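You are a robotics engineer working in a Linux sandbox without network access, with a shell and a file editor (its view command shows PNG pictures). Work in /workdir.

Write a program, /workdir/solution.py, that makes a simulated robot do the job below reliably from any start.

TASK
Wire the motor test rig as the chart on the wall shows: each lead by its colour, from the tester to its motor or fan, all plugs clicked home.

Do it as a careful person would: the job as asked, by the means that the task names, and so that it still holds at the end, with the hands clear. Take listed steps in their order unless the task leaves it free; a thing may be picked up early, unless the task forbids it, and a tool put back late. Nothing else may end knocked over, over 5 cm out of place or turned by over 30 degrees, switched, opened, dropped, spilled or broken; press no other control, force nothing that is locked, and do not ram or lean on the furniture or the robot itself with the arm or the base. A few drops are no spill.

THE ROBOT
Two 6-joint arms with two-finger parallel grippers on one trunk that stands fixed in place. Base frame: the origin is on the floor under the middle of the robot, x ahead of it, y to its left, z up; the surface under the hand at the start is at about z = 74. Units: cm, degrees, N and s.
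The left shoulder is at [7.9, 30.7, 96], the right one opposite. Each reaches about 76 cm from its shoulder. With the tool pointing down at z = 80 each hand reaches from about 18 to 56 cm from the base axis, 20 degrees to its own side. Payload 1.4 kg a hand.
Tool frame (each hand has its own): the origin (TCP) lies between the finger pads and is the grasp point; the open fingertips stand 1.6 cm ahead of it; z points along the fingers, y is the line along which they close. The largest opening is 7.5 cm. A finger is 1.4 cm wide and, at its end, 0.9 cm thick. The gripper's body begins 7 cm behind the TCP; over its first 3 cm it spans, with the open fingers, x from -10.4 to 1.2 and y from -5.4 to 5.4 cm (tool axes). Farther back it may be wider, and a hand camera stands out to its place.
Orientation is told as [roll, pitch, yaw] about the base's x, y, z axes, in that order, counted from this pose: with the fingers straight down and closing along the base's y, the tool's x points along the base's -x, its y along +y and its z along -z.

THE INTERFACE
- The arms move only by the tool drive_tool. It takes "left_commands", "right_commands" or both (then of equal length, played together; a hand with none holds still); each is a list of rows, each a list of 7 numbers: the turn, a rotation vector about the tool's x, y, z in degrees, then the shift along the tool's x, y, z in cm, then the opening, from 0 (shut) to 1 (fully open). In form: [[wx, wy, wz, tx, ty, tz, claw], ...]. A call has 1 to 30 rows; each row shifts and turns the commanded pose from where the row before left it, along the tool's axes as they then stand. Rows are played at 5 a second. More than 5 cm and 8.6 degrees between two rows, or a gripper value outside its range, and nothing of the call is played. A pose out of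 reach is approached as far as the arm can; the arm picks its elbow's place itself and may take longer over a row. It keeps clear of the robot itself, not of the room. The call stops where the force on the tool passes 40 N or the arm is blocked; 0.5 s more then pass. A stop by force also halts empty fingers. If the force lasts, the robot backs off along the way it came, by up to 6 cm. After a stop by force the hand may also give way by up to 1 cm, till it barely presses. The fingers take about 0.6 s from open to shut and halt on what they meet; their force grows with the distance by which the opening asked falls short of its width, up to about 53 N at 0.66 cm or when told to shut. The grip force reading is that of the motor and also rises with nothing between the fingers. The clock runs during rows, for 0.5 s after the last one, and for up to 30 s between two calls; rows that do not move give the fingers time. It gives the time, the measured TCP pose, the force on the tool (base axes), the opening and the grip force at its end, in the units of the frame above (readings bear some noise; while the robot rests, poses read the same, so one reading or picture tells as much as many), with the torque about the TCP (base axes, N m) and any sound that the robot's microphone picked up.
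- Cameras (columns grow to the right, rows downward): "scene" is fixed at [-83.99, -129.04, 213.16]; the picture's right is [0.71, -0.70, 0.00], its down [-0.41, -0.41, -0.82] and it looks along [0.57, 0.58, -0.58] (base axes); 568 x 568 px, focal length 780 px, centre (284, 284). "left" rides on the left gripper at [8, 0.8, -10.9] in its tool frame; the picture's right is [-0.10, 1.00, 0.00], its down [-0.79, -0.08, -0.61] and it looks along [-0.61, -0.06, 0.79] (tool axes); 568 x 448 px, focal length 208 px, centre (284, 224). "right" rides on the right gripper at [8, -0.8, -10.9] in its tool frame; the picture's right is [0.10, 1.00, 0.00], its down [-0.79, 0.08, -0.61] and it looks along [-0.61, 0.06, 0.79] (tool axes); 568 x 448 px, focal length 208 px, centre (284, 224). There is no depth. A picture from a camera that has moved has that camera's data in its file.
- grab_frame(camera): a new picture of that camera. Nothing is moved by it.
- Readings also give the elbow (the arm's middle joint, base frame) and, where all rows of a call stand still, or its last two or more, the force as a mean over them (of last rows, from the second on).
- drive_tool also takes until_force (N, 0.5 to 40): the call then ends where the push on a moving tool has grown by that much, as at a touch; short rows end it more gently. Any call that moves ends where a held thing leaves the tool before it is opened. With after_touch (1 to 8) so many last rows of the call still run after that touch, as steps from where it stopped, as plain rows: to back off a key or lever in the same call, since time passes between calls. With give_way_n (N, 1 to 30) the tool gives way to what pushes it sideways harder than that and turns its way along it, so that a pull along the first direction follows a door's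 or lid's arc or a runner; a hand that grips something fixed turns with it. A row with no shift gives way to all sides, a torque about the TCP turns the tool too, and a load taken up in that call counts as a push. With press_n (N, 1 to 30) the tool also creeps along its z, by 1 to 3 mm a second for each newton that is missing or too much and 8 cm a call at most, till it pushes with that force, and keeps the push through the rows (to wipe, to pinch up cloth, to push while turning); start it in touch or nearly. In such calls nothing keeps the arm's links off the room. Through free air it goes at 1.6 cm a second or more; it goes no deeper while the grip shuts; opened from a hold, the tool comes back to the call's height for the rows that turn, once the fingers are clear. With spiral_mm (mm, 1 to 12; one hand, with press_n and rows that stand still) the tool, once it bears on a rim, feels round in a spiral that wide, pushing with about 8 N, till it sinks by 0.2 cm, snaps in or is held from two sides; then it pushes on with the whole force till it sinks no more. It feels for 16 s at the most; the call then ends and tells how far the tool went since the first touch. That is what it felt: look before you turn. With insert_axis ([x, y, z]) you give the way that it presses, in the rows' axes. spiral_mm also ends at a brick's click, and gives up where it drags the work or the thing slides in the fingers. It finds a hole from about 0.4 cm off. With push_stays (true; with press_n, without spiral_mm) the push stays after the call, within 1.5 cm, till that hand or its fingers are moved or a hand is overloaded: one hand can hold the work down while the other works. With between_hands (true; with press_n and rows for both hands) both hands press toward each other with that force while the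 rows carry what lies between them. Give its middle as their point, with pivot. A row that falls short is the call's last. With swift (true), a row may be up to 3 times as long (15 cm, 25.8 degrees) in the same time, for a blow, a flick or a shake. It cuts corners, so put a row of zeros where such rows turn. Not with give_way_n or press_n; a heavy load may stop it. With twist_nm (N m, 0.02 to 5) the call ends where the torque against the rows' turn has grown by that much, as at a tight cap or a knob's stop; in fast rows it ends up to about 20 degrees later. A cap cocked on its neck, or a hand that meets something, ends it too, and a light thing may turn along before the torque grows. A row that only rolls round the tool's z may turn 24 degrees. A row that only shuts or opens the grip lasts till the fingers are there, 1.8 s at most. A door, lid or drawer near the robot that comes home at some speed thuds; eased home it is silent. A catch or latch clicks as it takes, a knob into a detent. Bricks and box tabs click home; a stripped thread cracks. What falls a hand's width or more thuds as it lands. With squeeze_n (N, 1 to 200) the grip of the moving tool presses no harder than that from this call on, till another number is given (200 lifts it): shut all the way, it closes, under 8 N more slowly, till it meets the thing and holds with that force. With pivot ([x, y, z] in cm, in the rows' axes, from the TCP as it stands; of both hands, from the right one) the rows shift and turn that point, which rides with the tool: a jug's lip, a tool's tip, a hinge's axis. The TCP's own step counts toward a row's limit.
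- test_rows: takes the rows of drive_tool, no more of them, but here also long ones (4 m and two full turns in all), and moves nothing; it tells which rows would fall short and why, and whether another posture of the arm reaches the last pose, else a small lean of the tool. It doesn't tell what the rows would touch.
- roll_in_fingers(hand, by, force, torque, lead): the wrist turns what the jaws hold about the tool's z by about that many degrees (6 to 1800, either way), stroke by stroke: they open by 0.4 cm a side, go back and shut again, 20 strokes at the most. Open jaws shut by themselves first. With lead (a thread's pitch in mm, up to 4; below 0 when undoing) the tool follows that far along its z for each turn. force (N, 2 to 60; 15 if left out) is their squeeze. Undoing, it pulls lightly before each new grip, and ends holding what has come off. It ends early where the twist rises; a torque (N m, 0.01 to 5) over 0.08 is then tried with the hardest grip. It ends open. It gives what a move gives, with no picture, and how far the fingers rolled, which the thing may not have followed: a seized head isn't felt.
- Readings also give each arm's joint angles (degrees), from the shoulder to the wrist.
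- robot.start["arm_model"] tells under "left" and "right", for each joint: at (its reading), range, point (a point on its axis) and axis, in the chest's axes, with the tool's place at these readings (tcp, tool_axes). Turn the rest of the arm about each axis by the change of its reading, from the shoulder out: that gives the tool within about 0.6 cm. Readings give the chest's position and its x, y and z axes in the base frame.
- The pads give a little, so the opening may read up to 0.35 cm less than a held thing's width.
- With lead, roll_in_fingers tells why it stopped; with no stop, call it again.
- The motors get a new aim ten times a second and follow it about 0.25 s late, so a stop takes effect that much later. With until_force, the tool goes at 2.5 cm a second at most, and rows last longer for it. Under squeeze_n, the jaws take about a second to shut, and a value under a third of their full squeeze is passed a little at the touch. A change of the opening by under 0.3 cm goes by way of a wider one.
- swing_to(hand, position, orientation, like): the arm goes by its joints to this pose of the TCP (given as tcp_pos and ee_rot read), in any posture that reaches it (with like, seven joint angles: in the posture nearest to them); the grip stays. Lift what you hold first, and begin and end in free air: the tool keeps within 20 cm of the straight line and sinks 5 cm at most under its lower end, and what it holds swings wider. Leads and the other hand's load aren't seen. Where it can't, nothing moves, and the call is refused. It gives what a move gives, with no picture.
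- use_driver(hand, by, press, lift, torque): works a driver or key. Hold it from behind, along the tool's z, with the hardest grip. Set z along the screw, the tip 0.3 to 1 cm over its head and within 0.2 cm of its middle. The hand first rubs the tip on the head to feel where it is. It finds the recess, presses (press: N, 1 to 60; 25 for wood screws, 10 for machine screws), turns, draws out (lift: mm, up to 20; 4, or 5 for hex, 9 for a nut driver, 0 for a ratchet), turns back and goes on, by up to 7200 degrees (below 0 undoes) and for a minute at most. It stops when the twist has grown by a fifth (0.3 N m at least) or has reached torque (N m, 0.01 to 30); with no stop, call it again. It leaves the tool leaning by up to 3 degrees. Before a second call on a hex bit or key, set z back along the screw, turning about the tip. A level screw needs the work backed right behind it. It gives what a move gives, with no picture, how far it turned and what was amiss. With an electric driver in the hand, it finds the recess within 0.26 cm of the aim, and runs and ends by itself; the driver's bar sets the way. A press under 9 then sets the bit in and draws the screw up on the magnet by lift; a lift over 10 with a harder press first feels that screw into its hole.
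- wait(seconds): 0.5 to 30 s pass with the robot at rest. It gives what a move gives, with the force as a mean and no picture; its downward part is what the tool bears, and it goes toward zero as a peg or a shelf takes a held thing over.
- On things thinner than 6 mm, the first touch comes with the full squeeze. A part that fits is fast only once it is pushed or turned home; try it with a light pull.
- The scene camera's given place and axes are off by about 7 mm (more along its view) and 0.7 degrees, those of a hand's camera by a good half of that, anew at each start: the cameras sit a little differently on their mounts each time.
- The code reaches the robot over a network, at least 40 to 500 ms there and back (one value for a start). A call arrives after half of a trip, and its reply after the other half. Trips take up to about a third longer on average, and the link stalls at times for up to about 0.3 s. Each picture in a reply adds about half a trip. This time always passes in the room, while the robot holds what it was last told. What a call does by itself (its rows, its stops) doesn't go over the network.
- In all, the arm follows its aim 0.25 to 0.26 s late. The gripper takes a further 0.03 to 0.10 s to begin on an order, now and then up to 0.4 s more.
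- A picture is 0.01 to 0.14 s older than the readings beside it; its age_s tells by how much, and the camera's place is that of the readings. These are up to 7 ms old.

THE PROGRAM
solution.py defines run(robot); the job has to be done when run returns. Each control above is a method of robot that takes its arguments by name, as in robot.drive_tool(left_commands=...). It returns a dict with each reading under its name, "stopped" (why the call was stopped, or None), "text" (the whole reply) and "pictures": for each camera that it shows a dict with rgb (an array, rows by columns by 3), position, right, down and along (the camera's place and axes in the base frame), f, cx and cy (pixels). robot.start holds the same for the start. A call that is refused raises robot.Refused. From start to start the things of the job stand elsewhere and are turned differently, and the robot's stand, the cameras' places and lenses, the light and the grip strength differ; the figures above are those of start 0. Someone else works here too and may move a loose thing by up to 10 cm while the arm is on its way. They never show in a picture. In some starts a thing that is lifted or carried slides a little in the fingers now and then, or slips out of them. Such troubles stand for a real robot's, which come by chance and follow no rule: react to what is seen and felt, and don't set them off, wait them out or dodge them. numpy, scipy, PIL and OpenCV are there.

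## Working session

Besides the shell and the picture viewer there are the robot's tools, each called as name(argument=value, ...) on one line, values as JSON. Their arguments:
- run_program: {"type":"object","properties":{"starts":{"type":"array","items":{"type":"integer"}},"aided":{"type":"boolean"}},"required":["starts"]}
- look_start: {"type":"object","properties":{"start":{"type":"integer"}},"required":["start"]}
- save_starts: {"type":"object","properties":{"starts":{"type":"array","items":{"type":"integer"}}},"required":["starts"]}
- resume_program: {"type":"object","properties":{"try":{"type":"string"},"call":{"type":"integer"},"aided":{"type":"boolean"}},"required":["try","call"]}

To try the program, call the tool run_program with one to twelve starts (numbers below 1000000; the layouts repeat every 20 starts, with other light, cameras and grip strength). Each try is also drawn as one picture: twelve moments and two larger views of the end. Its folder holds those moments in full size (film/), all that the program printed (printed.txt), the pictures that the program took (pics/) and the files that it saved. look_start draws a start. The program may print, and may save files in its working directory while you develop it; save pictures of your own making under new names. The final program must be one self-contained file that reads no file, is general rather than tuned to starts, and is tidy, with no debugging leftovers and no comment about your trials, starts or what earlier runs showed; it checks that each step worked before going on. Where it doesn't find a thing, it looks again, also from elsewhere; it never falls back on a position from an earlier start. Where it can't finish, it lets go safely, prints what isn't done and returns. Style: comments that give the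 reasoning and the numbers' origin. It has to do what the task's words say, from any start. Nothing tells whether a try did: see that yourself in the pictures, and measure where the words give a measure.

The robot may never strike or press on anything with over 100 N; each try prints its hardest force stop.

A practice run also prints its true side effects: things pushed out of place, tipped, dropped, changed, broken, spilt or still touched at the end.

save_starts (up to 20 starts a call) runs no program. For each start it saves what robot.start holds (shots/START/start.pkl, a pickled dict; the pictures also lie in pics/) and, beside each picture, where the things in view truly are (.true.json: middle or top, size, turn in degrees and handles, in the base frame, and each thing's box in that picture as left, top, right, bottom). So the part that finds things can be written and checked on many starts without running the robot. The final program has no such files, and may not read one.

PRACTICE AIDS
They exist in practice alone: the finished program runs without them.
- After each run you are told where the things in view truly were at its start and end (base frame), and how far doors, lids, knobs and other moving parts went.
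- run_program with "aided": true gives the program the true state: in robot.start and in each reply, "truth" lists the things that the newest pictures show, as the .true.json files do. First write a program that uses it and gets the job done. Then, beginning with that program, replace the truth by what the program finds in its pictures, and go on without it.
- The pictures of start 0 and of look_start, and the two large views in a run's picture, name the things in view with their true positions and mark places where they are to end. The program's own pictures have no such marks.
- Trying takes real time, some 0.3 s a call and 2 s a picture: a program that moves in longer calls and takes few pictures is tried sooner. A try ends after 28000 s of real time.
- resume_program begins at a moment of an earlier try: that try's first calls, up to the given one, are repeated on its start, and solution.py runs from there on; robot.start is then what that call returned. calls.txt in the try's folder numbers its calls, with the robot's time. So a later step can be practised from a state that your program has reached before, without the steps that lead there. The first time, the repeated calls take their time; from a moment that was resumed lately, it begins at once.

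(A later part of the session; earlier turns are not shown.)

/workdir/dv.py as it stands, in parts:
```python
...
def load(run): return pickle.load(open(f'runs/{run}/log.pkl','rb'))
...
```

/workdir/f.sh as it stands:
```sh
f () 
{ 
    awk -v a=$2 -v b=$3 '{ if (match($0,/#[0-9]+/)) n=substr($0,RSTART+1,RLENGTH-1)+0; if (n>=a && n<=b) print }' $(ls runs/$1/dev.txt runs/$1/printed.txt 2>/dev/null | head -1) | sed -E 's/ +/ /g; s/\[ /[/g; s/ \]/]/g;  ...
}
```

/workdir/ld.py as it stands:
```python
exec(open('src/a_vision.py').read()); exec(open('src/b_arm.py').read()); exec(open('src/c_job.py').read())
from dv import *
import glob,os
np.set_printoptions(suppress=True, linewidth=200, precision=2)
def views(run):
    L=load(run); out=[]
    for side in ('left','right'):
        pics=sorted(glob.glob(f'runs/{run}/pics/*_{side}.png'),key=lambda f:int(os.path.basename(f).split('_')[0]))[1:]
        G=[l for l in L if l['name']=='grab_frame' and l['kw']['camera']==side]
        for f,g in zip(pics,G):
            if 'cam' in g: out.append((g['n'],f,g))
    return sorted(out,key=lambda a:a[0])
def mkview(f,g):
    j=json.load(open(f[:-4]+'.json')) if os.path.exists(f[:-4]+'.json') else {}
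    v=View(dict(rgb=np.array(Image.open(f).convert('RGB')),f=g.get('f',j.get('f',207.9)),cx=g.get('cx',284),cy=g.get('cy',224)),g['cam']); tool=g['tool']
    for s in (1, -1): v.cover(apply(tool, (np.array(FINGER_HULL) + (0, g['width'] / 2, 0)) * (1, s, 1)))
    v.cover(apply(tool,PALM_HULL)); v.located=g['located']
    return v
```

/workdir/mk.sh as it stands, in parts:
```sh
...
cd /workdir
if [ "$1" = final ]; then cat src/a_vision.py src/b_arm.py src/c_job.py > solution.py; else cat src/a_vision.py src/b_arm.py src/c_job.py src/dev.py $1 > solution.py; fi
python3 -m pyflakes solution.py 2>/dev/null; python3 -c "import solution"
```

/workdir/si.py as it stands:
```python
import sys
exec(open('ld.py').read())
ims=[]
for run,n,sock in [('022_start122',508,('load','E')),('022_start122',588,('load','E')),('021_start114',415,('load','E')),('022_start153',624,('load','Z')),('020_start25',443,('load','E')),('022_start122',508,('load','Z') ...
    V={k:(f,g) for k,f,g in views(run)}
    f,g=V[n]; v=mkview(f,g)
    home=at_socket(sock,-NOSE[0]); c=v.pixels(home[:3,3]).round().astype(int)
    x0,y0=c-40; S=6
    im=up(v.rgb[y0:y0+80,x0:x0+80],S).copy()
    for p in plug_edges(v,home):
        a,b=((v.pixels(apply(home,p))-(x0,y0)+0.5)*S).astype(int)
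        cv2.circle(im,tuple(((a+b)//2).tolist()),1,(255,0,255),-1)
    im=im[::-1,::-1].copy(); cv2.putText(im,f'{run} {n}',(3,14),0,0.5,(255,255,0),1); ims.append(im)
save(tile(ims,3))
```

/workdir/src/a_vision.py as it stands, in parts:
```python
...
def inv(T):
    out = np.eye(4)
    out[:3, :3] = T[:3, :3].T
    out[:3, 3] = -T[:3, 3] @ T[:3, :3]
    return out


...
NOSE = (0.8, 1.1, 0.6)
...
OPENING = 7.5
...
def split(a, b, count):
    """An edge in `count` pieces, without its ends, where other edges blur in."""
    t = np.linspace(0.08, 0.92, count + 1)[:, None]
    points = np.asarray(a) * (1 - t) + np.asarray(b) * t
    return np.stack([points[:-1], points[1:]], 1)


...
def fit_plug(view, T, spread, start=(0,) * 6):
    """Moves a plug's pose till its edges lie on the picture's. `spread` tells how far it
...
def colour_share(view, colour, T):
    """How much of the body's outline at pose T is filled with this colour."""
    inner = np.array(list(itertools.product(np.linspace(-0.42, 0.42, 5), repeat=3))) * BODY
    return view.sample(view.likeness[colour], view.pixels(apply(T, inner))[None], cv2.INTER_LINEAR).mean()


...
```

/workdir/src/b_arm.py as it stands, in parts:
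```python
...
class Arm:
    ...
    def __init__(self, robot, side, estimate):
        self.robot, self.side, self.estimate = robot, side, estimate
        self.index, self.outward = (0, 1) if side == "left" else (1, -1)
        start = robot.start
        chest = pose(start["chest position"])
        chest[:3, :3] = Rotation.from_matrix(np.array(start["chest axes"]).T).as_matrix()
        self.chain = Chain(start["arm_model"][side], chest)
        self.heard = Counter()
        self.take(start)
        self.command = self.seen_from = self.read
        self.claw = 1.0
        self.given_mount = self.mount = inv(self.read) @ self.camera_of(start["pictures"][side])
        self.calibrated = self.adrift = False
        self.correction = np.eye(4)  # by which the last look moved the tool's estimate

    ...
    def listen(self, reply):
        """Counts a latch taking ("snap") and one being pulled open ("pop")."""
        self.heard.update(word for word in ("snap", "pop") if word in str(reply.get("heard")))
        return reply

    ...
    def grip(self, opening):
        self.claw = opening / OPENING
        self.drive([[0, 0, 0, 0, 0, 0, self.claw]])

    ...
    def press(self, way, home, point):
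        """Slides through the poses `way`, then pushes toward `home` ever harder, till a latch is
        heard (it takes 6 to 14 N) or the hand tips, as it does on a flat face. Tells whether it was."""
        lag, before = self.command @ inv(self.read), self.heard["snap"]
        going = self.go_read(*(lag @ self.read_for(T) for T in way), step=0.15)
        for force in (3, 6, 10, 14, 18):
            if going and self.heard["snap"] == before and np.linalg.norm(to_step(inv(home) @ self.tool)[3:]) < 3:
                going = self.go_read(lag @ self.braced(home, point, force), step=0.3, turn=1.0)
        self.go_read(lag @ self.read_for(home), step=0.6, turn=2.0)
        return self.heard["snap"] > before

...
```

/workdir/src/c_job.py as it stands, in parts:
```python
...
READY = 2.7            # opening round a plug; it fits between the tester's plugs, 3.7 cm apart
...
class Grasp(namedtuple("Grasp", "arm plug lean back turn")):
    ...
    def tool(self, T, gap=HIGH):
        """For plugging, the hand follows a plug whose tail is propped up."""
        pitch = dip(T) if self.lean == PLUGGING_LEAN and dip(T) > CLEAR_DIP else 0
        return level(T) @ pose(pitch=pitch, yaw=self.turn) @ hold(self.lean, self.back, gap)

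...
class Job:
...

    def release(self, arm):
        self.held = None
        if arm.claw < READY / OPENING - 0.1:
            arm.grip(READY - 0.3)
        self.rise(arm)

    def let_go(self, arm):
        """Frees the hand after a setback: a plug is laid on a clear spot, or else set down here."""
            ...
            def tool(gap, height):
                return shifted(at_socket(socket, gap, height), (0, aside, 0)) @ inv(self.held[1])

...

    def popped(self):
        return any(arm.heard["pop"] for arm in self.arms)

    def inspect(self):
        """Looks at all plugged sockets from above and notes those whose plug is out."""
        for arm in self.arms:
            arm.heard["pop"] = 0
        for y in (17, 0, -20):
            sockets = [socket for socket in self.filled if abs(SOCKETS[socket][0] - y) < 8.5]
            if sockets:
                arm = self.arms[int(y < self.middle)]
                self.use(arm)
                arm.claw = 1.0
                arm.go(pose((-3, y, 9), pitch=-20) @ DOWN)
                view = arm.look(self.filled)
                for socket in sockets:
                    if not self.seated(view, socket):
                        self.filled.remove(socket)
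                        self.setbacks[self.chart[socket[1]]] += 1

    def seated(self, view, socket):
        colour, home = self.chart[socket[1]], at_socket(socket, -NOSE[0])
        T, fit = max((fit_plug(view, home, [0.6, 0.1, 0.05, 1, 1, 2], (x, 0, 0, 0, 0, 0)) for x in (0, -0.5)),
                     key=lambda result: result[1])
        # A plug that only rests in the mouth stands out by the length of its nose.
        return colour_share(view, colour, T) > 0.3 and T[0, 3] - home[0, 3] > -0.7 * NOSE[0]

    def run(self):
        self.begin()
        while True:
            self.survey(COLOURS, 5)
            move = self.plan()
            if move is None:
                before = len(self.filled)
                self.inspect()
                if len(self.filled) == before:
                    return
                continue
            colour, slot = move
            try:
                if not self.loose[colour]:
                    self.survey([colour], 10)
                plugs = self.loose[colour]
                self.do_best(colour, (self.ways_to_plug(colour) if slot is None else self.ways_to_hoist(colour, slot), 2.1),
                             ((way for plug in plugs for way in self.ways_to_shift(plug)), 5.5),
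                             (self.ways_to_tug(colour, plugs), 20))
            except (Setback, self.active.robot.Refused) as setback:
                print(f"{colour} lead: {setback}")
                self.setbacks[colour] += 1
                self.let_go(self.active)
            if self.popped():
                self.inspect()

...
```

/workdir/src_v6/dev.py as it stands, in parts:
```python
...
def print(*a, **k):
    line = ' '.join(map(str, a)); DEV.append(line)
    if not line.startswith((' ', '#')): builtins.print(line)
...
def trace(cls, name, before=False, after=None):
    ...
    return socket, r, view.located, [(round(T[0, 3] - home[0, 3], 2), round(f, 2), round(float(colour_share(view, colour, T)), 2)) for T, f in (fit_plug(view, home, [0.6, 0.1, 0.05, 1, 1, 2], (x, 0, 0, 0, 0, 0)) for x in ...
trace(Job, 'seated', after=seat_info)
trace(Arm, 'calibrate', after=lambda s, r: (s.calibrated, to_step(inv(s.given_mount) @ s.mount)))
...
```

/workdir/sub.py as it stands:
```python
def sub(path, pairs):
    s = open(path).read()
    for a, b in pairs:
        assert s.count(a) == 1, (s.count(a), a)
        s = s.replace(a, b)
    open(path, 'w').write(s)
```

View /workdir/view/a.png

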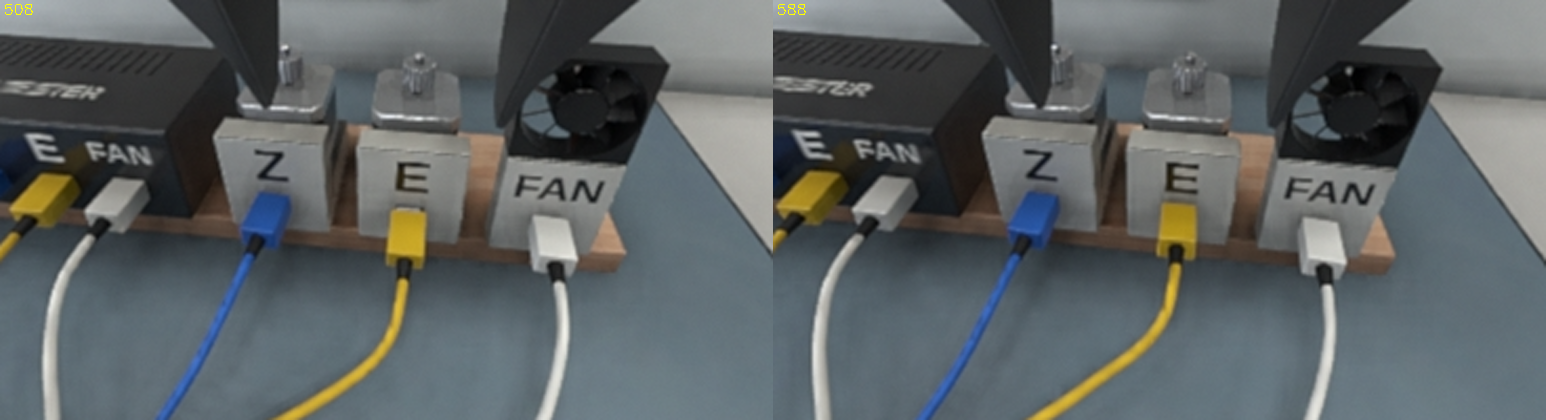

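```bash
cd /workdir; sed -i "s/('020_start25',443,('load','E')),/('022_start157',448,('load','X')),/" si.py; python3 si.py
```

```text
(no output)
```

View /workdir/view/a.png

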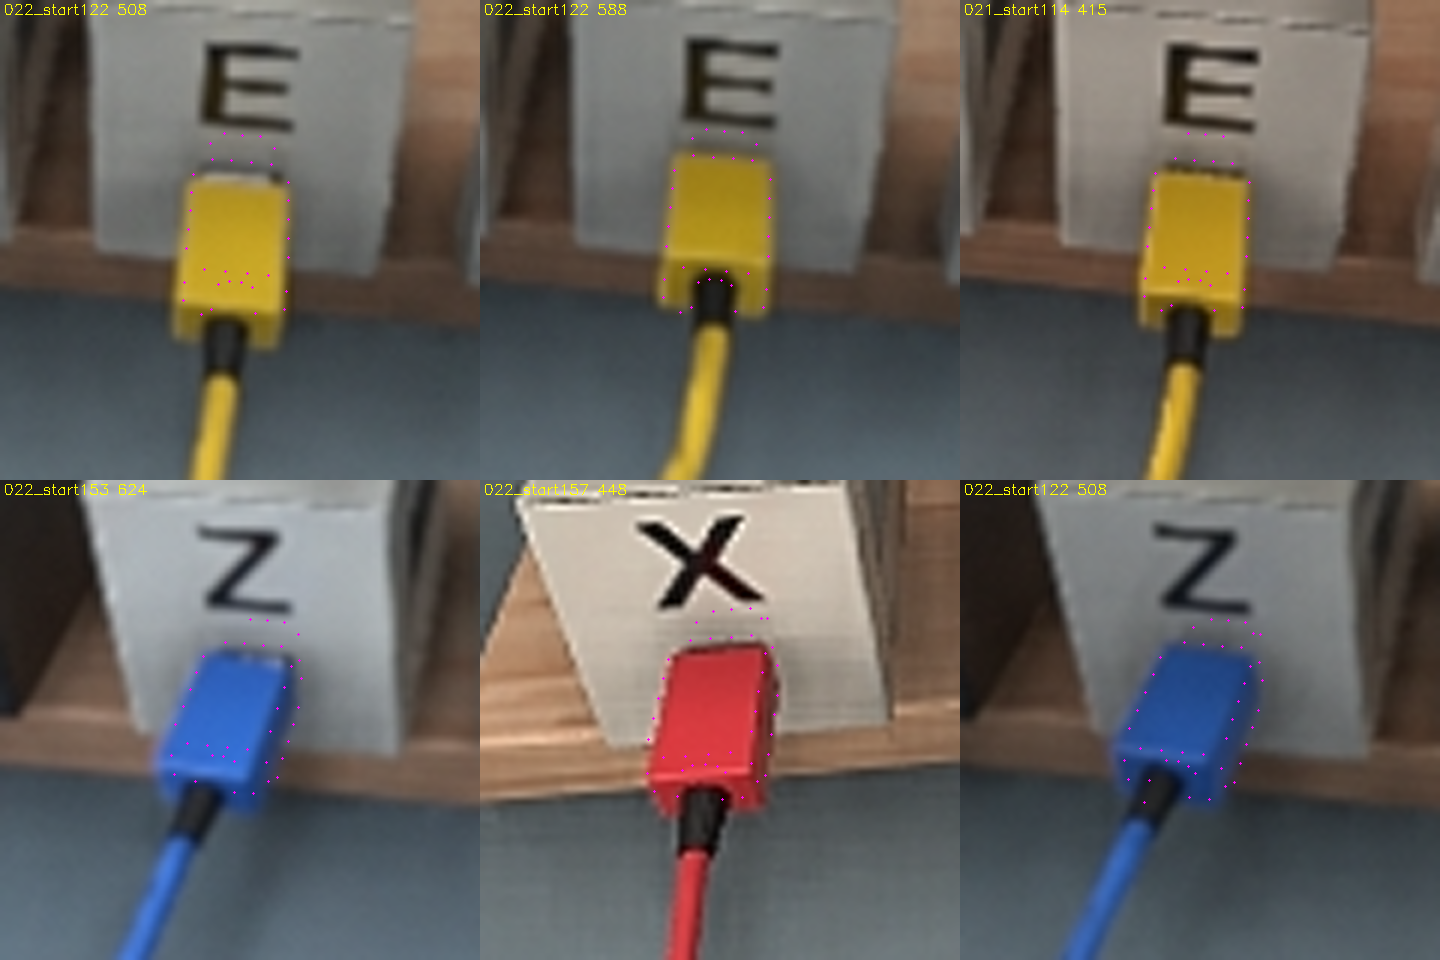

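```bash
cd /workdir; cat > pr2.py <<'EOF'
import sys,re,glob,pickle,numpy as np
np.set_printoptions(suppress=True,precision=2,linewidth=200)
rows=[]
for r in sys.argv[1:]:
  for d in sorted(glob.glob(f'runs/{r}_start*')):
    L={e['n']:e for e in pickle.load(open(d+'/log.pkl','rb'))}
    last={}
    for l in open(d+'/dev.txt'):
        m=re.search(r"#(\d+) t\d+ plug_in <(\w+) (\w+).*> \('(\w+)', '(\w+)'\)",l)
        if m: arm,col,sock=m[2],m[3],(m[4],m[5])
        m=re.search(r"#(\d+) check_hold -> held \[(.*?)\] \[(.*?)\] plug \[(.*?)\] \[(.*?)\]",l)
        if m: n0=int(m[1]); held,hr,pl,pr=[np.array(x.split(),float) for x in m.groups()[1:]]
        m=re.search(r"#(\d+) press -> True tip \[(.*?)\]",l)
        if m:
            n=int(m[1]); calls=[L[k] for k in range(n0+2,n+1)]
            F=[c['r'][arm+'_wrist_force'][0] for c in calls]
            last[sock]=(d[5:],n,arm[0],sock,n-n0-3,held,hr[1],np.array(m[2].split(),float)[[0,2]],np.array(F[-2:]))
        m=re.search(r"seated -> \(\('(\w+)', '(\w+)'\)",l)
        if m and (m[1],m[2]) in last:
            fits=re.findall(r'\((-?[0-9.]+), ([0-9.]+), ([0-9.]+)\)',l)
            a=max(fits,key=lambda t:float(t[1]))
            rows.append((float(a[0]),)+last.pop((m[1],m[2])))
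rows.sort(key=lambda r:r[0])
for r in rows[:22]: print(*r)
X=np.array([[r[0],r[5],r[6][0],r[6][2],r[7],*r[8],*r[9]] for r in rows if r[0]>-0.7])
print('x level heldx heldz pitch tipx tipz F Fend'); print(X.mean(0)); print(X.std(0)); print(np.corrcoef(X.T)[0])
for s in sorted({(r[4],r[3]) for r in rows}):
    v=[r[0] for r in rows if (r[4],r[3])==s]; print(s,len(v),np.percentile(v,[0,10,50,90,100]))
EOF
python3 pr2.py 020 021 022
```

```text
-0.73 020_start37 465 l ('load', 'X') 2 [ 0.03 -0.02 -0.02] 0.5 [0.85 0.17] [-8.7  1.3]
-0.62 022_start122 319 r ('load', 'E') 3 [-0.07  0.02 -0.03] 0.8 [ 0.88 -0.03] [-6.3  1.9]
-0.52 022_start153 257 r ('load', 'Z') 2 [0.11 0.02 0.06] 2.5 [ 0.7  -0.03] [-9.5  7.6]
-0.46 021_start114 301 r ('load', 'E') 3 [-0.17  0.02  0.01] 0.4 [ 0.59 -0.43] [-8.5 -6.7]
-0.32 020_start25 283 r ('load', 'E') 1 [ 0.02  0.02 -0.1 ] -0.5 [ 0.54 -0.25] [-9.4 -7.8]
-0.32 022_start133 369 r ('tester', 'FAN') 3 [-0.06  0.01  0.08] -0.7 [0.95 0.06] [-7.8  8. ]
-0.31 022_start157 418 l ('load', 'X') 2 [ 0.08 -0.02  0.04] 0.4 [1.06 0.04] [-13.3   5.5]
-0.29 020_start29 393 r ('load', 'E') 1 [ 0.09  0.01 -0.08] 0.2 [ 0.37 -0.38] [-13.3  -8.8]
-0.26 021_start100 390 l ('load', 'Y') 2 [-0.03  0.   -0.42] -0.2 [ 0.56 -0.14] [-9.8 -1.8]
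-0.26 022_start131 213 r ('load', 'E') 2 [-0.    0.01 -0.22] 0.1 [ 0.55 -0.11] [-6.9 -2.9]
-0.24 021_start115 165 r ('load', 'Z') 2 [ 0.04  0.02 -0.14] -0.3 [0.89 0.03] [-8.5  3.5]
-0.23 022_start124 367 r ('load', 'E') 1 [ 0.01  0.02 -0.06] -0.2 [ 0.7  -0.14] [-10.3  -8.6]
-0.22 022_start131 481 r ('load', 'FAN') 3 [0.03 0.01 0.  ] -0.0 [1.05 0.13] [-8.2 -4.4]
-0.19 021_start101 366 r ('load', 'E') 1 [0.01 0.02 0.04] -0.3 [ 0.48 -0.14] [-12.5 -14.8]
-0.19 021_start108 314 r ('tester', 'FAN') 2 [0.05 0.02 0.08] -0.9 [0.98 0.03] [-8.1  1.9]
-0.19 022_start157 262 r ('load', 'E') 3 [-0.09  0.03 -0.21] 0.4 [ 0.45 -0.24] [-7.8 -0.9]
-0.18 021_start113 353 r ('load', 'E') 1 [-0.07  0.01  0.05] 0.1 [ 0.61 -0.19] [-11.8  -4.8]
-0.18 022_start127 355 r ('load', 'E') 2 [-0.09  0.02 -0.13] -0.0 [ 0.61 -0.15] [-8.5 -1.5]
-0.17 020_start29 166 r ('load', 'Z') 3 [0.03 0.02 0.12] -1.0 [0.86 0.02] [-9.2  2.6]
-0.17 021_start108 595 r ('load', 'Z') 2 [-0.14  0.03 -0.04] -0.3 [0.81 0.04] [-7.2  1.4]
-0.17 021_start117 327 l ('load', 'Y') 2 [-0.02 -0.01 -0.01] -0.1 [0.89 0.12] [-6.7  2.3]
-0.16 021_start119 529 l ('load', 'X') 1 [ 0.09 -0.02  0.05] -0.1 [1.01 0.1 ] [-9.5  3.3]
x level heldx heldz pitch tipx tipz F Fend
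[ -0.04   1.89  -0.01   0.04  -0.11   0.81   0.04 -10.12  -1.59]
[0.09 0.82 0.07 0.1  0.76 0.12 0.1  2.46 3.95]
[ 1.   -0.05  0.04  0.07 -0.12  0.16  0.38 -0.15 -0.09]
(('load', 'E'), 'r') 37 [-0.62 -0.27 -0.09  0.    0.13]
(('load', 'FAN'), 'r') 36 [-0.22 -0.12 -0.07 -0.02  0.01]
(('load', 'X'), 'l') 37 [-0.73 -0.08  0.01  0.04  0.08]
(('load', 'Y'), 'l') 35 [-0.26 -0.11  0.    0.05  0.09]
(('load', 'Y'), 'r') 1 [0.01 0.01 0.01 0.01 0.01]
(('load', 'Z'), 'l') 1 [-0.15 -0.15 -0.15 -0.15 -0.15]
(('load', 'Z'), 'r') 35 [-0.52 -0.16 -0.06  0.04  0.07]
(('tester', 'E'), 'l') 22 [-0.11 -0.09 -0.01  0.01  0.05]
(('tester', 'E'), 'r') 13 [-0.13 -0.11 -0.02  0.02  0.04]
(('tester', 'FAN'), 'l') 4 [-0.04 -0.04 -0.03  0.    0.01]
(('tester', 'FAN'), 'r') 32 [-0.32 -0.13 -0.04  0.01  0.02]
(('tester', 'X'), 'l') 34 [-0.14 -0.09  0.03  0.06  0.09]
(('tester', 'X'), 'r') 2 [0.03 0.03 0.04 0.04 0.04]
(('tester', 'Y'), 'l') 35 [-0.15 -0.05  0.02  0.06  0.08]
(('tester', 'Y'), 'r') 1 [0.02 0.02 0.02 0.02 0.02]
(('tester', 'Z'), 'r') 36 [-0.15 -0.11 -0.01  0.03  0.05]
```

```bash
cd /workdir; sed -n '294,304p' runs/021_start114/calls.txt | cut -c1-200; . ./f.sh; f 021_start114 284 304;  sed -n '250,259p' runs/022_start153/calls.txt | cut -c1-200; f 022_start153 248 259; python3 - <<'EOF'
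import pickle,numpy as np
np.set_printoptions(suppress=True,precision=2,linewidth=200)
for run,lo,hi in (('021_start114',296,303),('022_start153',252,259)):
    L={e['n']:e for e in pickle.load(open(f'runs/{run}/log.pkl','rb'))}
    for n in range(lo,hi+1):
        e=L[n]; r=e['r']
        if 'right_commands' in e['kw']: print(n,len(e['kw']['right_commands']),np.array(e['kw']['right_commands'])[:,:6].sum(0),r['right_tcp_pos'],r['right_ee_rot'],r['right_wrist_force'],r.get('heard'))
EOF
```

```text
294 401.8 s drive_tool
295 401.9 s grab_frame
296 402.8 s drive_tool
297 406.1 s drive_tool
298 408.7 s drive_tool
299 410.9 s drive_tool
300 413.6 s drive_tool
301 417.0 s drive_tool
302 418.0 s drive_tool
303 418.9 s drive_tool
304 421.5 s drive_tool
 #285 check_hold -> held [-0.18 0.02 0.01] [-0.2 0.4 0.] plug [-2.28 -21.17 0.36] [-0. -0.5 -0.2] 
 #289 press -> False tip [-0.11 -21.47 -0.83]
 #291 check_hold -> held [-0.17 0.02 0.01] [-0. 0.5 0.] plug [-3.93 -21.47 0.01] [-0.1 0.7 -0.1] 
 #293 check_hold -> held [-0.18 0.02 0.01] [0.1 0.4 0.] plug [-3.08 -21.18 0.82] [0.4 -0.3 -0.] 
 #295 check_hold -> held [-0.17 0.02 0.01] [0.1 0.4 0.] plug [-2.5 -21.23 0.7] [0. -0.2 -0.1] 
 #300 heard: snap
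 #301 press -> True tip [0.59 -21.36 -0.43]
250 406.4 s grab_frame
251 407.5 s drive_tool
252 407.6 s grab_frame
253 408.7 s drive_tool
254 411.0 s drive_tool
255 413.2 s drive_tool
256 415.4 s drive_tool
257 417.6 s drive_tool
258 418.7 s drive_tool
259 419.7 s drive_tool
 #248 check_hold -> held [0.1 0.02 0.06] [-0.1 2.8 -0.] plug [-4.17 -14.74 1.89] [-0.2 0.8 -0.5] 
 #250 check_hold -> held [0.11 0.01 0.06] [0. 2.6 0.] plug [-3.04 -14.75 0.34] [0.2 -0.3 0.] 
 #252 check_hold -> held [0.11 0.02 0.06] [-0.1 2.5 -0.] plug [-2.56 -14.76 0.15] [0.1 -0.3 -0.] 
 #256 heard: snap
 #257 press -> True tip [0.7 -14.6 -0.03]
296 1 [-0.03  0.21 -0.09 -0.07 -0.09  0.21] [47.13, -19.98, 79.82] [6.6, -50.1, -6.4] [-1.6, -0.7, 0.3] None
297 14 [-0.11  0.06 -0.02  0.14 -0.12  1.55] [48.03, -20.14, 78.66] [6.3, -49.1, -5.7] [-11.2, 0.1, 9.9] None
298 10 [-0.38 -4.43  0.97 -2.82  0.36  0.25] [48.23, -20.15, 78.89] [6.4, -48.5, -5.7] [-11.0, 0.0, 3.2] None
299 8 [-0.37 -4.42  0.99 -2.34  0.32  0.38] [48.41, -20.12, 79.1] [6.7, -48.2, -6.0] [-7.9, 0.5, -4.1] None
300 11 [-0.47 -5.89  1.37 -3.12  0.44  0.56] [48.69, -20.1, 79.3] [7.0, -48.1, -6.1] [-8.5, 1.5, -7.0] snap
301 14 [ 1.22 14.73 -3.33  7.75 -1.1  -1.4 ] [48.24, -20.11, 78.81] [6.4, -48.9, -5.8] [-6.7, -1.1, 6.8] None
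302 1 [0. 0. 0. 0. 0. 0.] [48.55, -20.16, 79.06] [6.7, -49.8, -6.0] [-0.5, 1.1, 1.9] None
303 2 [ 0.01  0.37  0.04 -3.23  0.35 -3.47] [48.07, -20.1, 83.6] [6.0, -49.5, -5.3] [-0.7, 0.0, -1.3] None
253 1 [ 0.04  0.33 -0.11 -0.24  0.01  0.16] [36.62, -23.09, 80.3] [1.0, -55.3, -1.1] [0.0, 1.2, -1.7] None
254 8 [ 0.04  0.02  0.4  -0.51  0.01  0.83] [37.27, -23.03, 80.13] [1.3, -54.3, -1.2] [-3.9, -0.5, 3.5] None
255 8 [-0.24 -4.06  1.17 -2.09  0.33  0.71] [37.79, -23.1, 80.22] [1.2, -54.7, -1.5] [-6.0, 0.5, 4.3] None
256 8 [-0.24 -4.05  1.2  -2.06  0.34  0.51] [38.08, -23.13, 80.34] [1.4, -54.5, -1.8] [-9.5, -1.2, -2.6] snap
257 8 [ 0.49  8.11 -2.38  4.11 -0.69 -1.05] [37.7, -22.97, 80.14] [2.4, -54.8, -2.1] [7.6, 0.8, -7.3] None
258 1 [0. 0. 0. 0. 0. 0.] [37.76, -23.05, 80.24] [2.1, -54.8, -1.8] [-0.4, -0.4, -2.2] None
259 2 [-0.37  0.75  0.37 -3.56  0.26 -3.11] [37.35, -22.95, 84.84] [2.2, -54.6, -1.9] [-0.6, 0.0, -3.4] None
```

```bash
cd /workdir; cp -r src src_v7; cat > solution.py <<'EOF'
import numpy as np
def run(robot):
    def tell(tag, r=None):
        g = robot.grab_frame(camera='right')
        print(tag, [(t['centre'], t.get('yaw'), t.get('tilt')) for t in g['truth'] if t['name'] == 'yellow plug' and t['centre'][1] < -12], r and (r['right_tcp_pos'], r['right_wrist_force'], r.get('heard'), r['stopped']))
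    def go(total, n, claw=0):
        return robot.drive_tool(right_commands=[[*(np.array(total) / n).tolist(), claw]] * n)
    tell('snap')
    more = [-0.47, -5.89, 1.37, -3.12, 0.44, 0.56]
    tell('more', go(more, 11))
    tell('back1', go(-np.array(more), 6))
    tell('back2', go([1.22, 14.73, -3.33, 7.75, -1.1, -1.4], 14))
    for k in range(4):
        tell('pull', go([0.2, 2.2, -0.5, 1.3, -0.18, -0.2], 5))
    tell('neutral', go([-0.8, -8.8, 2, -5.2, 0.72, 0.8], 10))
    tell('open', go([0] * 6, 1, 0.32))
EOF
```

```text
(no output)
```

resume_program(try="021_start114", call=300, aided=true)

```text
start 114: the program ran to its end; ended at 431 s after 19 calls; force stops 0; side effects: none; picture: runs/023_start114/film.png
truly, at the start (base frame, cm): red lead middle [35.9, -11.3, 74.3]; red plug middle [46.8, -10.4, 74.6], turned -99.0 degrees; red plug middle [46.0, -15.5, 74.6], turned -99.0 degrees; green lead middle [33.2, 25.7, 74.3]; green plug middle [43.3, 30.0, 74.6], turned -81.0 degrees; green plug middle [44.1, 24.9, 74.6], turned -81.0 degrees; blue lead middle [31.3, -25.3, 74.3]; blue plug middle [42.2, -24.0, 74.6], turned -97.0 degrees; blue plug middle [41.6, -29.1, 74.6], turned -97.0 degrees; yellow lead middle [30.4, 7.5, 74.3]; yellow plug middle [40.5, 11.8, 74.6], turned -81.0 degrees; yellow plug middle [41.4, 6.6, 74.6], turned -81.0 degrees; white lead middle [33.5, -0.3, 74.3]; white plug middle [44.2, 1.8, 74.6], turned -93.0 degrees; white plug middle [44.0, -3.4, 74.6], turned -93.0 degrees
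truly, at the end (base frame, cm): red lead middle [31.3, 41.0, 74.3]; red plug middle [42.1, 41.5, 74.6], turned -98.0 degrees; red plug middle [41.2, 35.9, 74.6], turned -108.0 degrees; green lead middle [33.2, 25.7, 74.3]; green plug middle [43.3, 30.0, 74.6], turned -81.0 degrees; green plug middle [44.1, 24.9, 74.6], turned -81.0 degrees; blue lead middle [40.9, -6.0, 75.9]; blue plug middle [49.5, -13.2, 78.0], turned -97.0 degrees; blue plug middle [49.4, 1.0, 78.0], turned -85.0 degrees; yellow lead middle [41.6, -11.1, 76.1]; yellow plug middle [49.7, -20.0, 77.8], turned -90.0 degrees; yellow plug middle [49.8, -2.5, 78.0], turned -89.0 degrees; white lead middle [38.1, -11.8, 75.2]; white plug middle [49.0, -6.0, 74.8], turned -87.0 degrees; white plug middle [46.7, -21.6, 74.8], turned -119.0 degrees
snap [([49.8, -20.0, 77.8], -89.0, 99)] None
more [([49.8, -20.0, 77.8], -89.0, 97)] ([48.75, -20.09, 79.56], [-22.6, 1.0, -3.7], None, None)
back1 [([49.8, -20.0, 77.8], -89.0, 97)] ([48.55, -20.08, 79.34], [-20.5, -2.0, 1.4], None, None)
back2 [([49.8, -20.0, 77.8], -90.0, 99)] ([48.11, -20.07, 78.86], [-6.9, 0.0, 8.6], None, None)
pull [([49.8, -20.0, 77.7], -90.0, 99)] ([48.04, -20.1, 78.77], [-9.3, -0.7, 10.7], None, None)
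pull [([49.8, -20.0, 77.7], -89.0, 100)] ([47.96, -20.08, 78.72], [-3.3, 0.9, 9.2], None, None)
pull [([49.8, -20.0, 77.7], -89.0, 101)] ([47.87, -20.08, 78.56], [-5.6, -1.2, 13.9], None, None)
pull [([49.8, -20.0, 77.7], -89.0, 102)] ([47.65, -20.11, 78.45], [3.8, 1.2, 7.4], None, None)
neutral [([49.8, -20.0, 77.6], -89.0, 103)] ([48.13, -20.15, 78.71], [-9.9, 0.8, 8.3], None, None)
open [([49.7, -20.0, 77.8], -90.0, 98)] ([48.43, -20.24, 78.95], [-2.2, -0.4, 1.5], None, None)
```

```bash
cd /workdir; grep -l "pop" runs/0[12]*_start*/dev.txt runs/0[12]*_start*/printed.txt 2>/dev/null | head -20; . ./f.sh; grep -n "pop" runs/020_start37/dev.txt; f 020_start37 455 500 | cut -c1-150
```

```text
runs/020_start37/dev.txt
runs/022_start122/dev.txt
runs/011_start1/printed.txt
runs/013_start1/printed.txt
runs/014_start2/printed.txt
runs/014_start4/printed.txt
runs/015_start0/printed.txt
runs/015_start4/printed.txt
runs/015_start5/printed.txt
runs/017_start1/printed.txt
290:   #475  heard: pop
 #456 check_hold -> held [0.05 -0.01 -0.01] [0.1 0.5 0.1] plug [-4.17 22.3 2.01] [0.2 0.5 -0.] TRUE [36.7, 23.5, 80.0] yaw 2 tilt 88
 #458 check_hold -> held [0.04 -0.01 -0.02] [0. 0.5 0.1] plug [-2.93 22.22 0.25] [-0.2 -0.2 0.1] TRUE [37.8, 23.5, 78.2] yaw 3 tilt 89
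 #460 check_hold -> held [0.03 -0.02 -0.02] [0.2 0.5 0.1] plug [-2.58 22.19 0.24] [-0. -0.3 -0.2] TRUE [38.1, 23.5, 78.2] yaw 2 tilt 89
 #464 heard: snap
 #465 press -> True tip [0.85 22.1 0.17]
 #469 survey -> 1 views r(-4,21,25 s0.6)
 #469 plan -> ('red', None) caught awkward 0s
 ways plug 2.8 l y21 l50.0 testerX | 3.9 r y21 l50.0 testerX
 ways shift 
#470 t688 plug_in <left red [-3.63 20.63 -3.32] [-1.1 -0.3 25.] s0.57 lean 50.0 back 1.8 turn 0> ('tester', 'X')
 #472 follow red [-3.37 20.67 -3.5] [-0.9 -0.5 23.8] s0.73 rel [-1.83 -0. 9.51] TRUE [37.4, 21.9, 74.6] yaw 25 tilt 90
 #472 follow red [-3.43 20.64 -3.45] [-0.9 -0.3 23.8] s0.73 rel [-1.76 -0.01 9.46] TRUE [37.4, 21.9, 74.6] yaw 25 tilt 90
 #474 follow red [-3.25 20.7 -3.46] [-0.6 -1.3 23.] s0.70 rel [-1.77 -0.07 3.] TRUE [37.4, 21.9, 74.6] yaw 25 tilt 90
 #475 heard: pop
 #476 look l NOT LOCATED tool [-4.74 20.1 -2.27] [-0.8 -50.6 23.7] corr [0. -0.01 -0.] [-0.1 0. 0.]
 #476 follow red [-3.27 20.77 -3.42] [-0.9 -0.3 23.] s0.59 rel [-1.62 -0.04 1.15] TRUE [37.4, 21.8, 74.6] yaw 26 tilt 90
 #478 look l NOT LOCATED tool [-4.83 19.93 -2.28] [-0.2 -50.6 23.] corr [-0.02 -0. -0.] [-0. 0.1 0.1]
 #478 follow red [-3.4 20.6 -3.42] [-0.2 -0.5 23.1] s0.57 rel [-1.58 -0.05 1.14] TRUE [37.4, 21.8, 74.6] yaw 26 tilt 90
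 #480 pick -> held [-0.18 0. -0.16] [0. 0.6 0.] width 1.45
 #481 TEST left hand would fall short: row 6 (row 6: the arm would meet the robot's body; short by 2.3 cm and 0.0 degrees
 #482 TEST left hand would fall short: row 6 (row 6: the arm would meet the robot's body; short by 2.3 cm and 0.0 degrees
 #483 arc -> top 4 end [-4.1 7.41 2.] [0. 0. 0.]
 #485 check_hold -> held [-0.18 -0.01 -0.07] [0.1 0.6 0.] plug [-4.1 7.65 1.96] [0.7 0.3 0.] TRUE [36.9, 8.9, 79.9] yaw 2 tilt 90
 #487 check_hold -> held [-0.18 -0.01 -0.07] [0.2 0.4 0.1] plug [-3.18 7.3 0.32] [-0.2 -0.2 -0.4] TRUE [37.8, 8.5, 78.3] yaw 2 tilt 90
 #489 check_hold -> held [-0.18 -0.01 -0.07] [0.4 0.4 0.1] plug [-2.63 7.45 0.19] [0.3 0.1 0.2] TRUE [38.3, 8.7, 78.2] yaw 3 tilt 90
 #492 heard: snap
 #493 press -> True tip [0.75 7.36 0.12]
#495 t718 inspect
 #497 seated -> (('load', 'X'), False, True, [(-0.13, 0.26, 0.0), (-0.73, 0.32, 0.0)])
 #497 seated -> (('load', 'Y'), True, True, [(0.09, 0.57, 0.98), (-0.43, 0.32, 0.88)])
 #499 seated -> (('tester', 'Y'), True, True, [(0.06, 0.67, 0.98), (-0.47, 0.48, 0.87)])
 #499 seated -> (('tester', 'Z'), True, True, [(-0.14, 0.5, 0.95), (-0.21, 0.5, 0.94)])
 #499 seated -> (('tester', 'E'), True, True, [(-0.09, 0.68, 0.95), (-0.09, 0.68, 0.95)])
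 #499 seated -> (('tester', 'FAN'), True, True, [(-0.09, 0.42, 0.91), (-0.64, 0.32, 0.7)])
 #499 seated -> (('tester', 'X'), True, True, [(0.03, 0.66, 0.94), (-0.51, 0.45, 0.77)])
```

```bash
cd /workdir; python3 - <<'EOF'
import pickle,glob,collections
allh=collections.Counter()
for d in sorted(glob.glob('runs/02[012]_start*')):
    L=pickle.load(open(d+'/log.pkl','rb'))
    h=collections.Counter(str(e['r'].get('heard')) for e in L if e['r'].get('heard'))
    allh.update((e['name'],str(e['r'].get('heard'))) for e in L if e['r'].get('heard'))
    if h!={'snap':10}: print(d,dict(h))
print(allh)
EOF
grep -h "heard" runs/01[1-9]_start*/printed.txt runs/01[1-9]_start*/dev.txt 2>/dev/null| sed -E 's/.*heard: //; s/ \|.*//' | sort | uniq -c
```

```text
runs/020_start34 {'snap': 10, 'thud, thud': 1}
runs/020_start37 {'snap': 11, 'pop': 1}
runs/020_start39 {'snap': 9}
runs/021_start119 {'snap': 10, 'thud': 1}
runs/022_start122 {'snap': 11, 'pop': 1}
runs/022_start132 {'snap': 10, 'thud': 1}
runs/022_start153 {'snap': 10, 'thud': 1}
Counter({('drive_tool', 'snap'): 361, ('drive_tool', 'thud'): 3, ('drive_tool', 'pop'): 2, ('drive_tool', 'thud, thud'): 1})
     14 pop
      1 pop, pop
      1 pop, thud
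    223 snap
     10 snap 
      3 thud
```

```bash
cd /workdir; cat > ed1.py <<'EOF'
from sub import sub
sub('src/b_arm.py', [
('''        self.heard = Counter()
''','''        self.latched = 0  # latches heard to take during this arm's calls, less those heard to open
'''),
('''        """Counts a latch taking ("snap") and one being pulled open ("pop")."""
        self.heard.update(word for word in ("snap", "pop") if word in str(reply.get("heard")))
''','''        """A latch takes with a "snap" and is pulled open with a "pop"."""
        heard = str(reply.get("heard"))
        self.latched += heard.count("snap") - heard.count("pop")
'''),
('''        heard (it takes 6 to 14 N) or the hand tips, as it does on a flat face. Tells whether it was."""
        lag, before = self.command @ inv(self.read), self.heard["snap"]
''','''        heard or the hand tips, as it does on a flat face. Tells whether the latch holds.
        The last 15 N cover the latch and the joints' friction; more would only bend the wrist."""
        lag, before = self.command @ inv(self.read), self.latched
'''),
('''        for force in (3, 6, 10, 14, 18):
            if going and self.heard["snap"] == before and''','''        for force in (3, 6, 10, 15):
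            if going and self.latched <= before and'''),
('''        return self.heard["snap"] > before''','''        return self.latched > before'''),
])
sub('src/c_job.py', [
('''    def release(self, arm):
        self.held = None
        if arm.claw < READY / OPENING - 0.1:
            arm.grip(READY - 0.3)
''','''    def release(self, arm):
        """Opens a shut hand and leaves upward. At the sockets it stays clear of the neighbours; on
        the mat it opens wider than the body's diagonal (2.7 cm), so that no plug stays wedged."""
        self.held = None
        if arm.claw == 0:
            arm.grip(READY + 0.5 if arm.tool[2, 3] < 0 else READY - 0.3)
'''),
('''    def popped(self):
        return any(arm.heard["pop"] for arm in self.arms)

    def inspect(self):
        """Looks at all plugged sockets from above and notes those whose plug is out."""
        for arm in self.arms:
            arm.heard["pop"] = 0
        for y in (17, 0, -20):
''','''    def one_is_out(self):
        """Whether, by ear, fewer latches hold than sockets are counted as filled."""
        return sum(arm.latched for arm in self.arms) < len(self.filled)

    def inspect(self):
        """Looks at all plugged sockets from above and notes those whose plug is out. An unlatched
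        plug can stay halfway in; if a latch was heard to open, it is the one that stands out most."""
        gaps = {}
        for y in (17, 0, -20):  # the middles of the three groups of sockets
'''),
('''                for socket in sockets:
                    if not self.seated(view, socket):
                        self.filled.remove(socket)
                        self.setbacks[self.chart[socket[1]]] += 1

    def seated(self, view, socket):
''','''                gaps.update({socket: self.gap(view, socket) for socket in sockets})
        for socket in sorted(gaps, key=gaps.get, reverse=True):
            if gaps[socket] > 0.7 * NOSE[0] or self.one_is_out():
                self.filled.remove(socket)
                self.setbacks[self.chart[socket[1]]] += 1

    def gap(self, view, socket):
        """How far the plug stands out of this socket; infinite if its colour doesn't show there."""
'''),
('''        T, fit = max((fit_plug(view, home, [0.6, 0.1, 0.05, 1, 1, 2], (x, 0, 0, 0, 0, 0)) for x in (0, -0.5)),
                     key=lambda result: result[1])
        # A plug that only rests in the mouth stands out by the length of its nose.
        return colour_share(view, colour, T) > 0.3 and T[0, 3] - home[0, 3] > -0.7 * NOSE[0]
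''','''        T, _ = max((fit_plug(view, home, [0.6, 0.1, 0.05, 1, 1, 2], (x, 0, 0, 0, 0, 0)) for x in (0, -0.5)),
                   key=lambda result: result[1])
        return (home[0, 3] - T[0, 3]) * view.located if colour_share(view, colour, T) > 0.3 else np.inf
'''),
('''            if self.popped():''','''            if self.one_is_out():'''),
])
sub('src/dev.py', [("trace(Job, 'seated', after=seat_info)","trace(Job, 'gap', after=seat_info)")])
EOF
python3 ed1.py; ./mk.sh; awk 'length>120 {print FILENAME": "FNR": "length}' src/[abc]_*.py
```

```text
src/c_job.py: 179: 123
src/c_job.py: 309: 132
src/c_job.py: 772: 124
```

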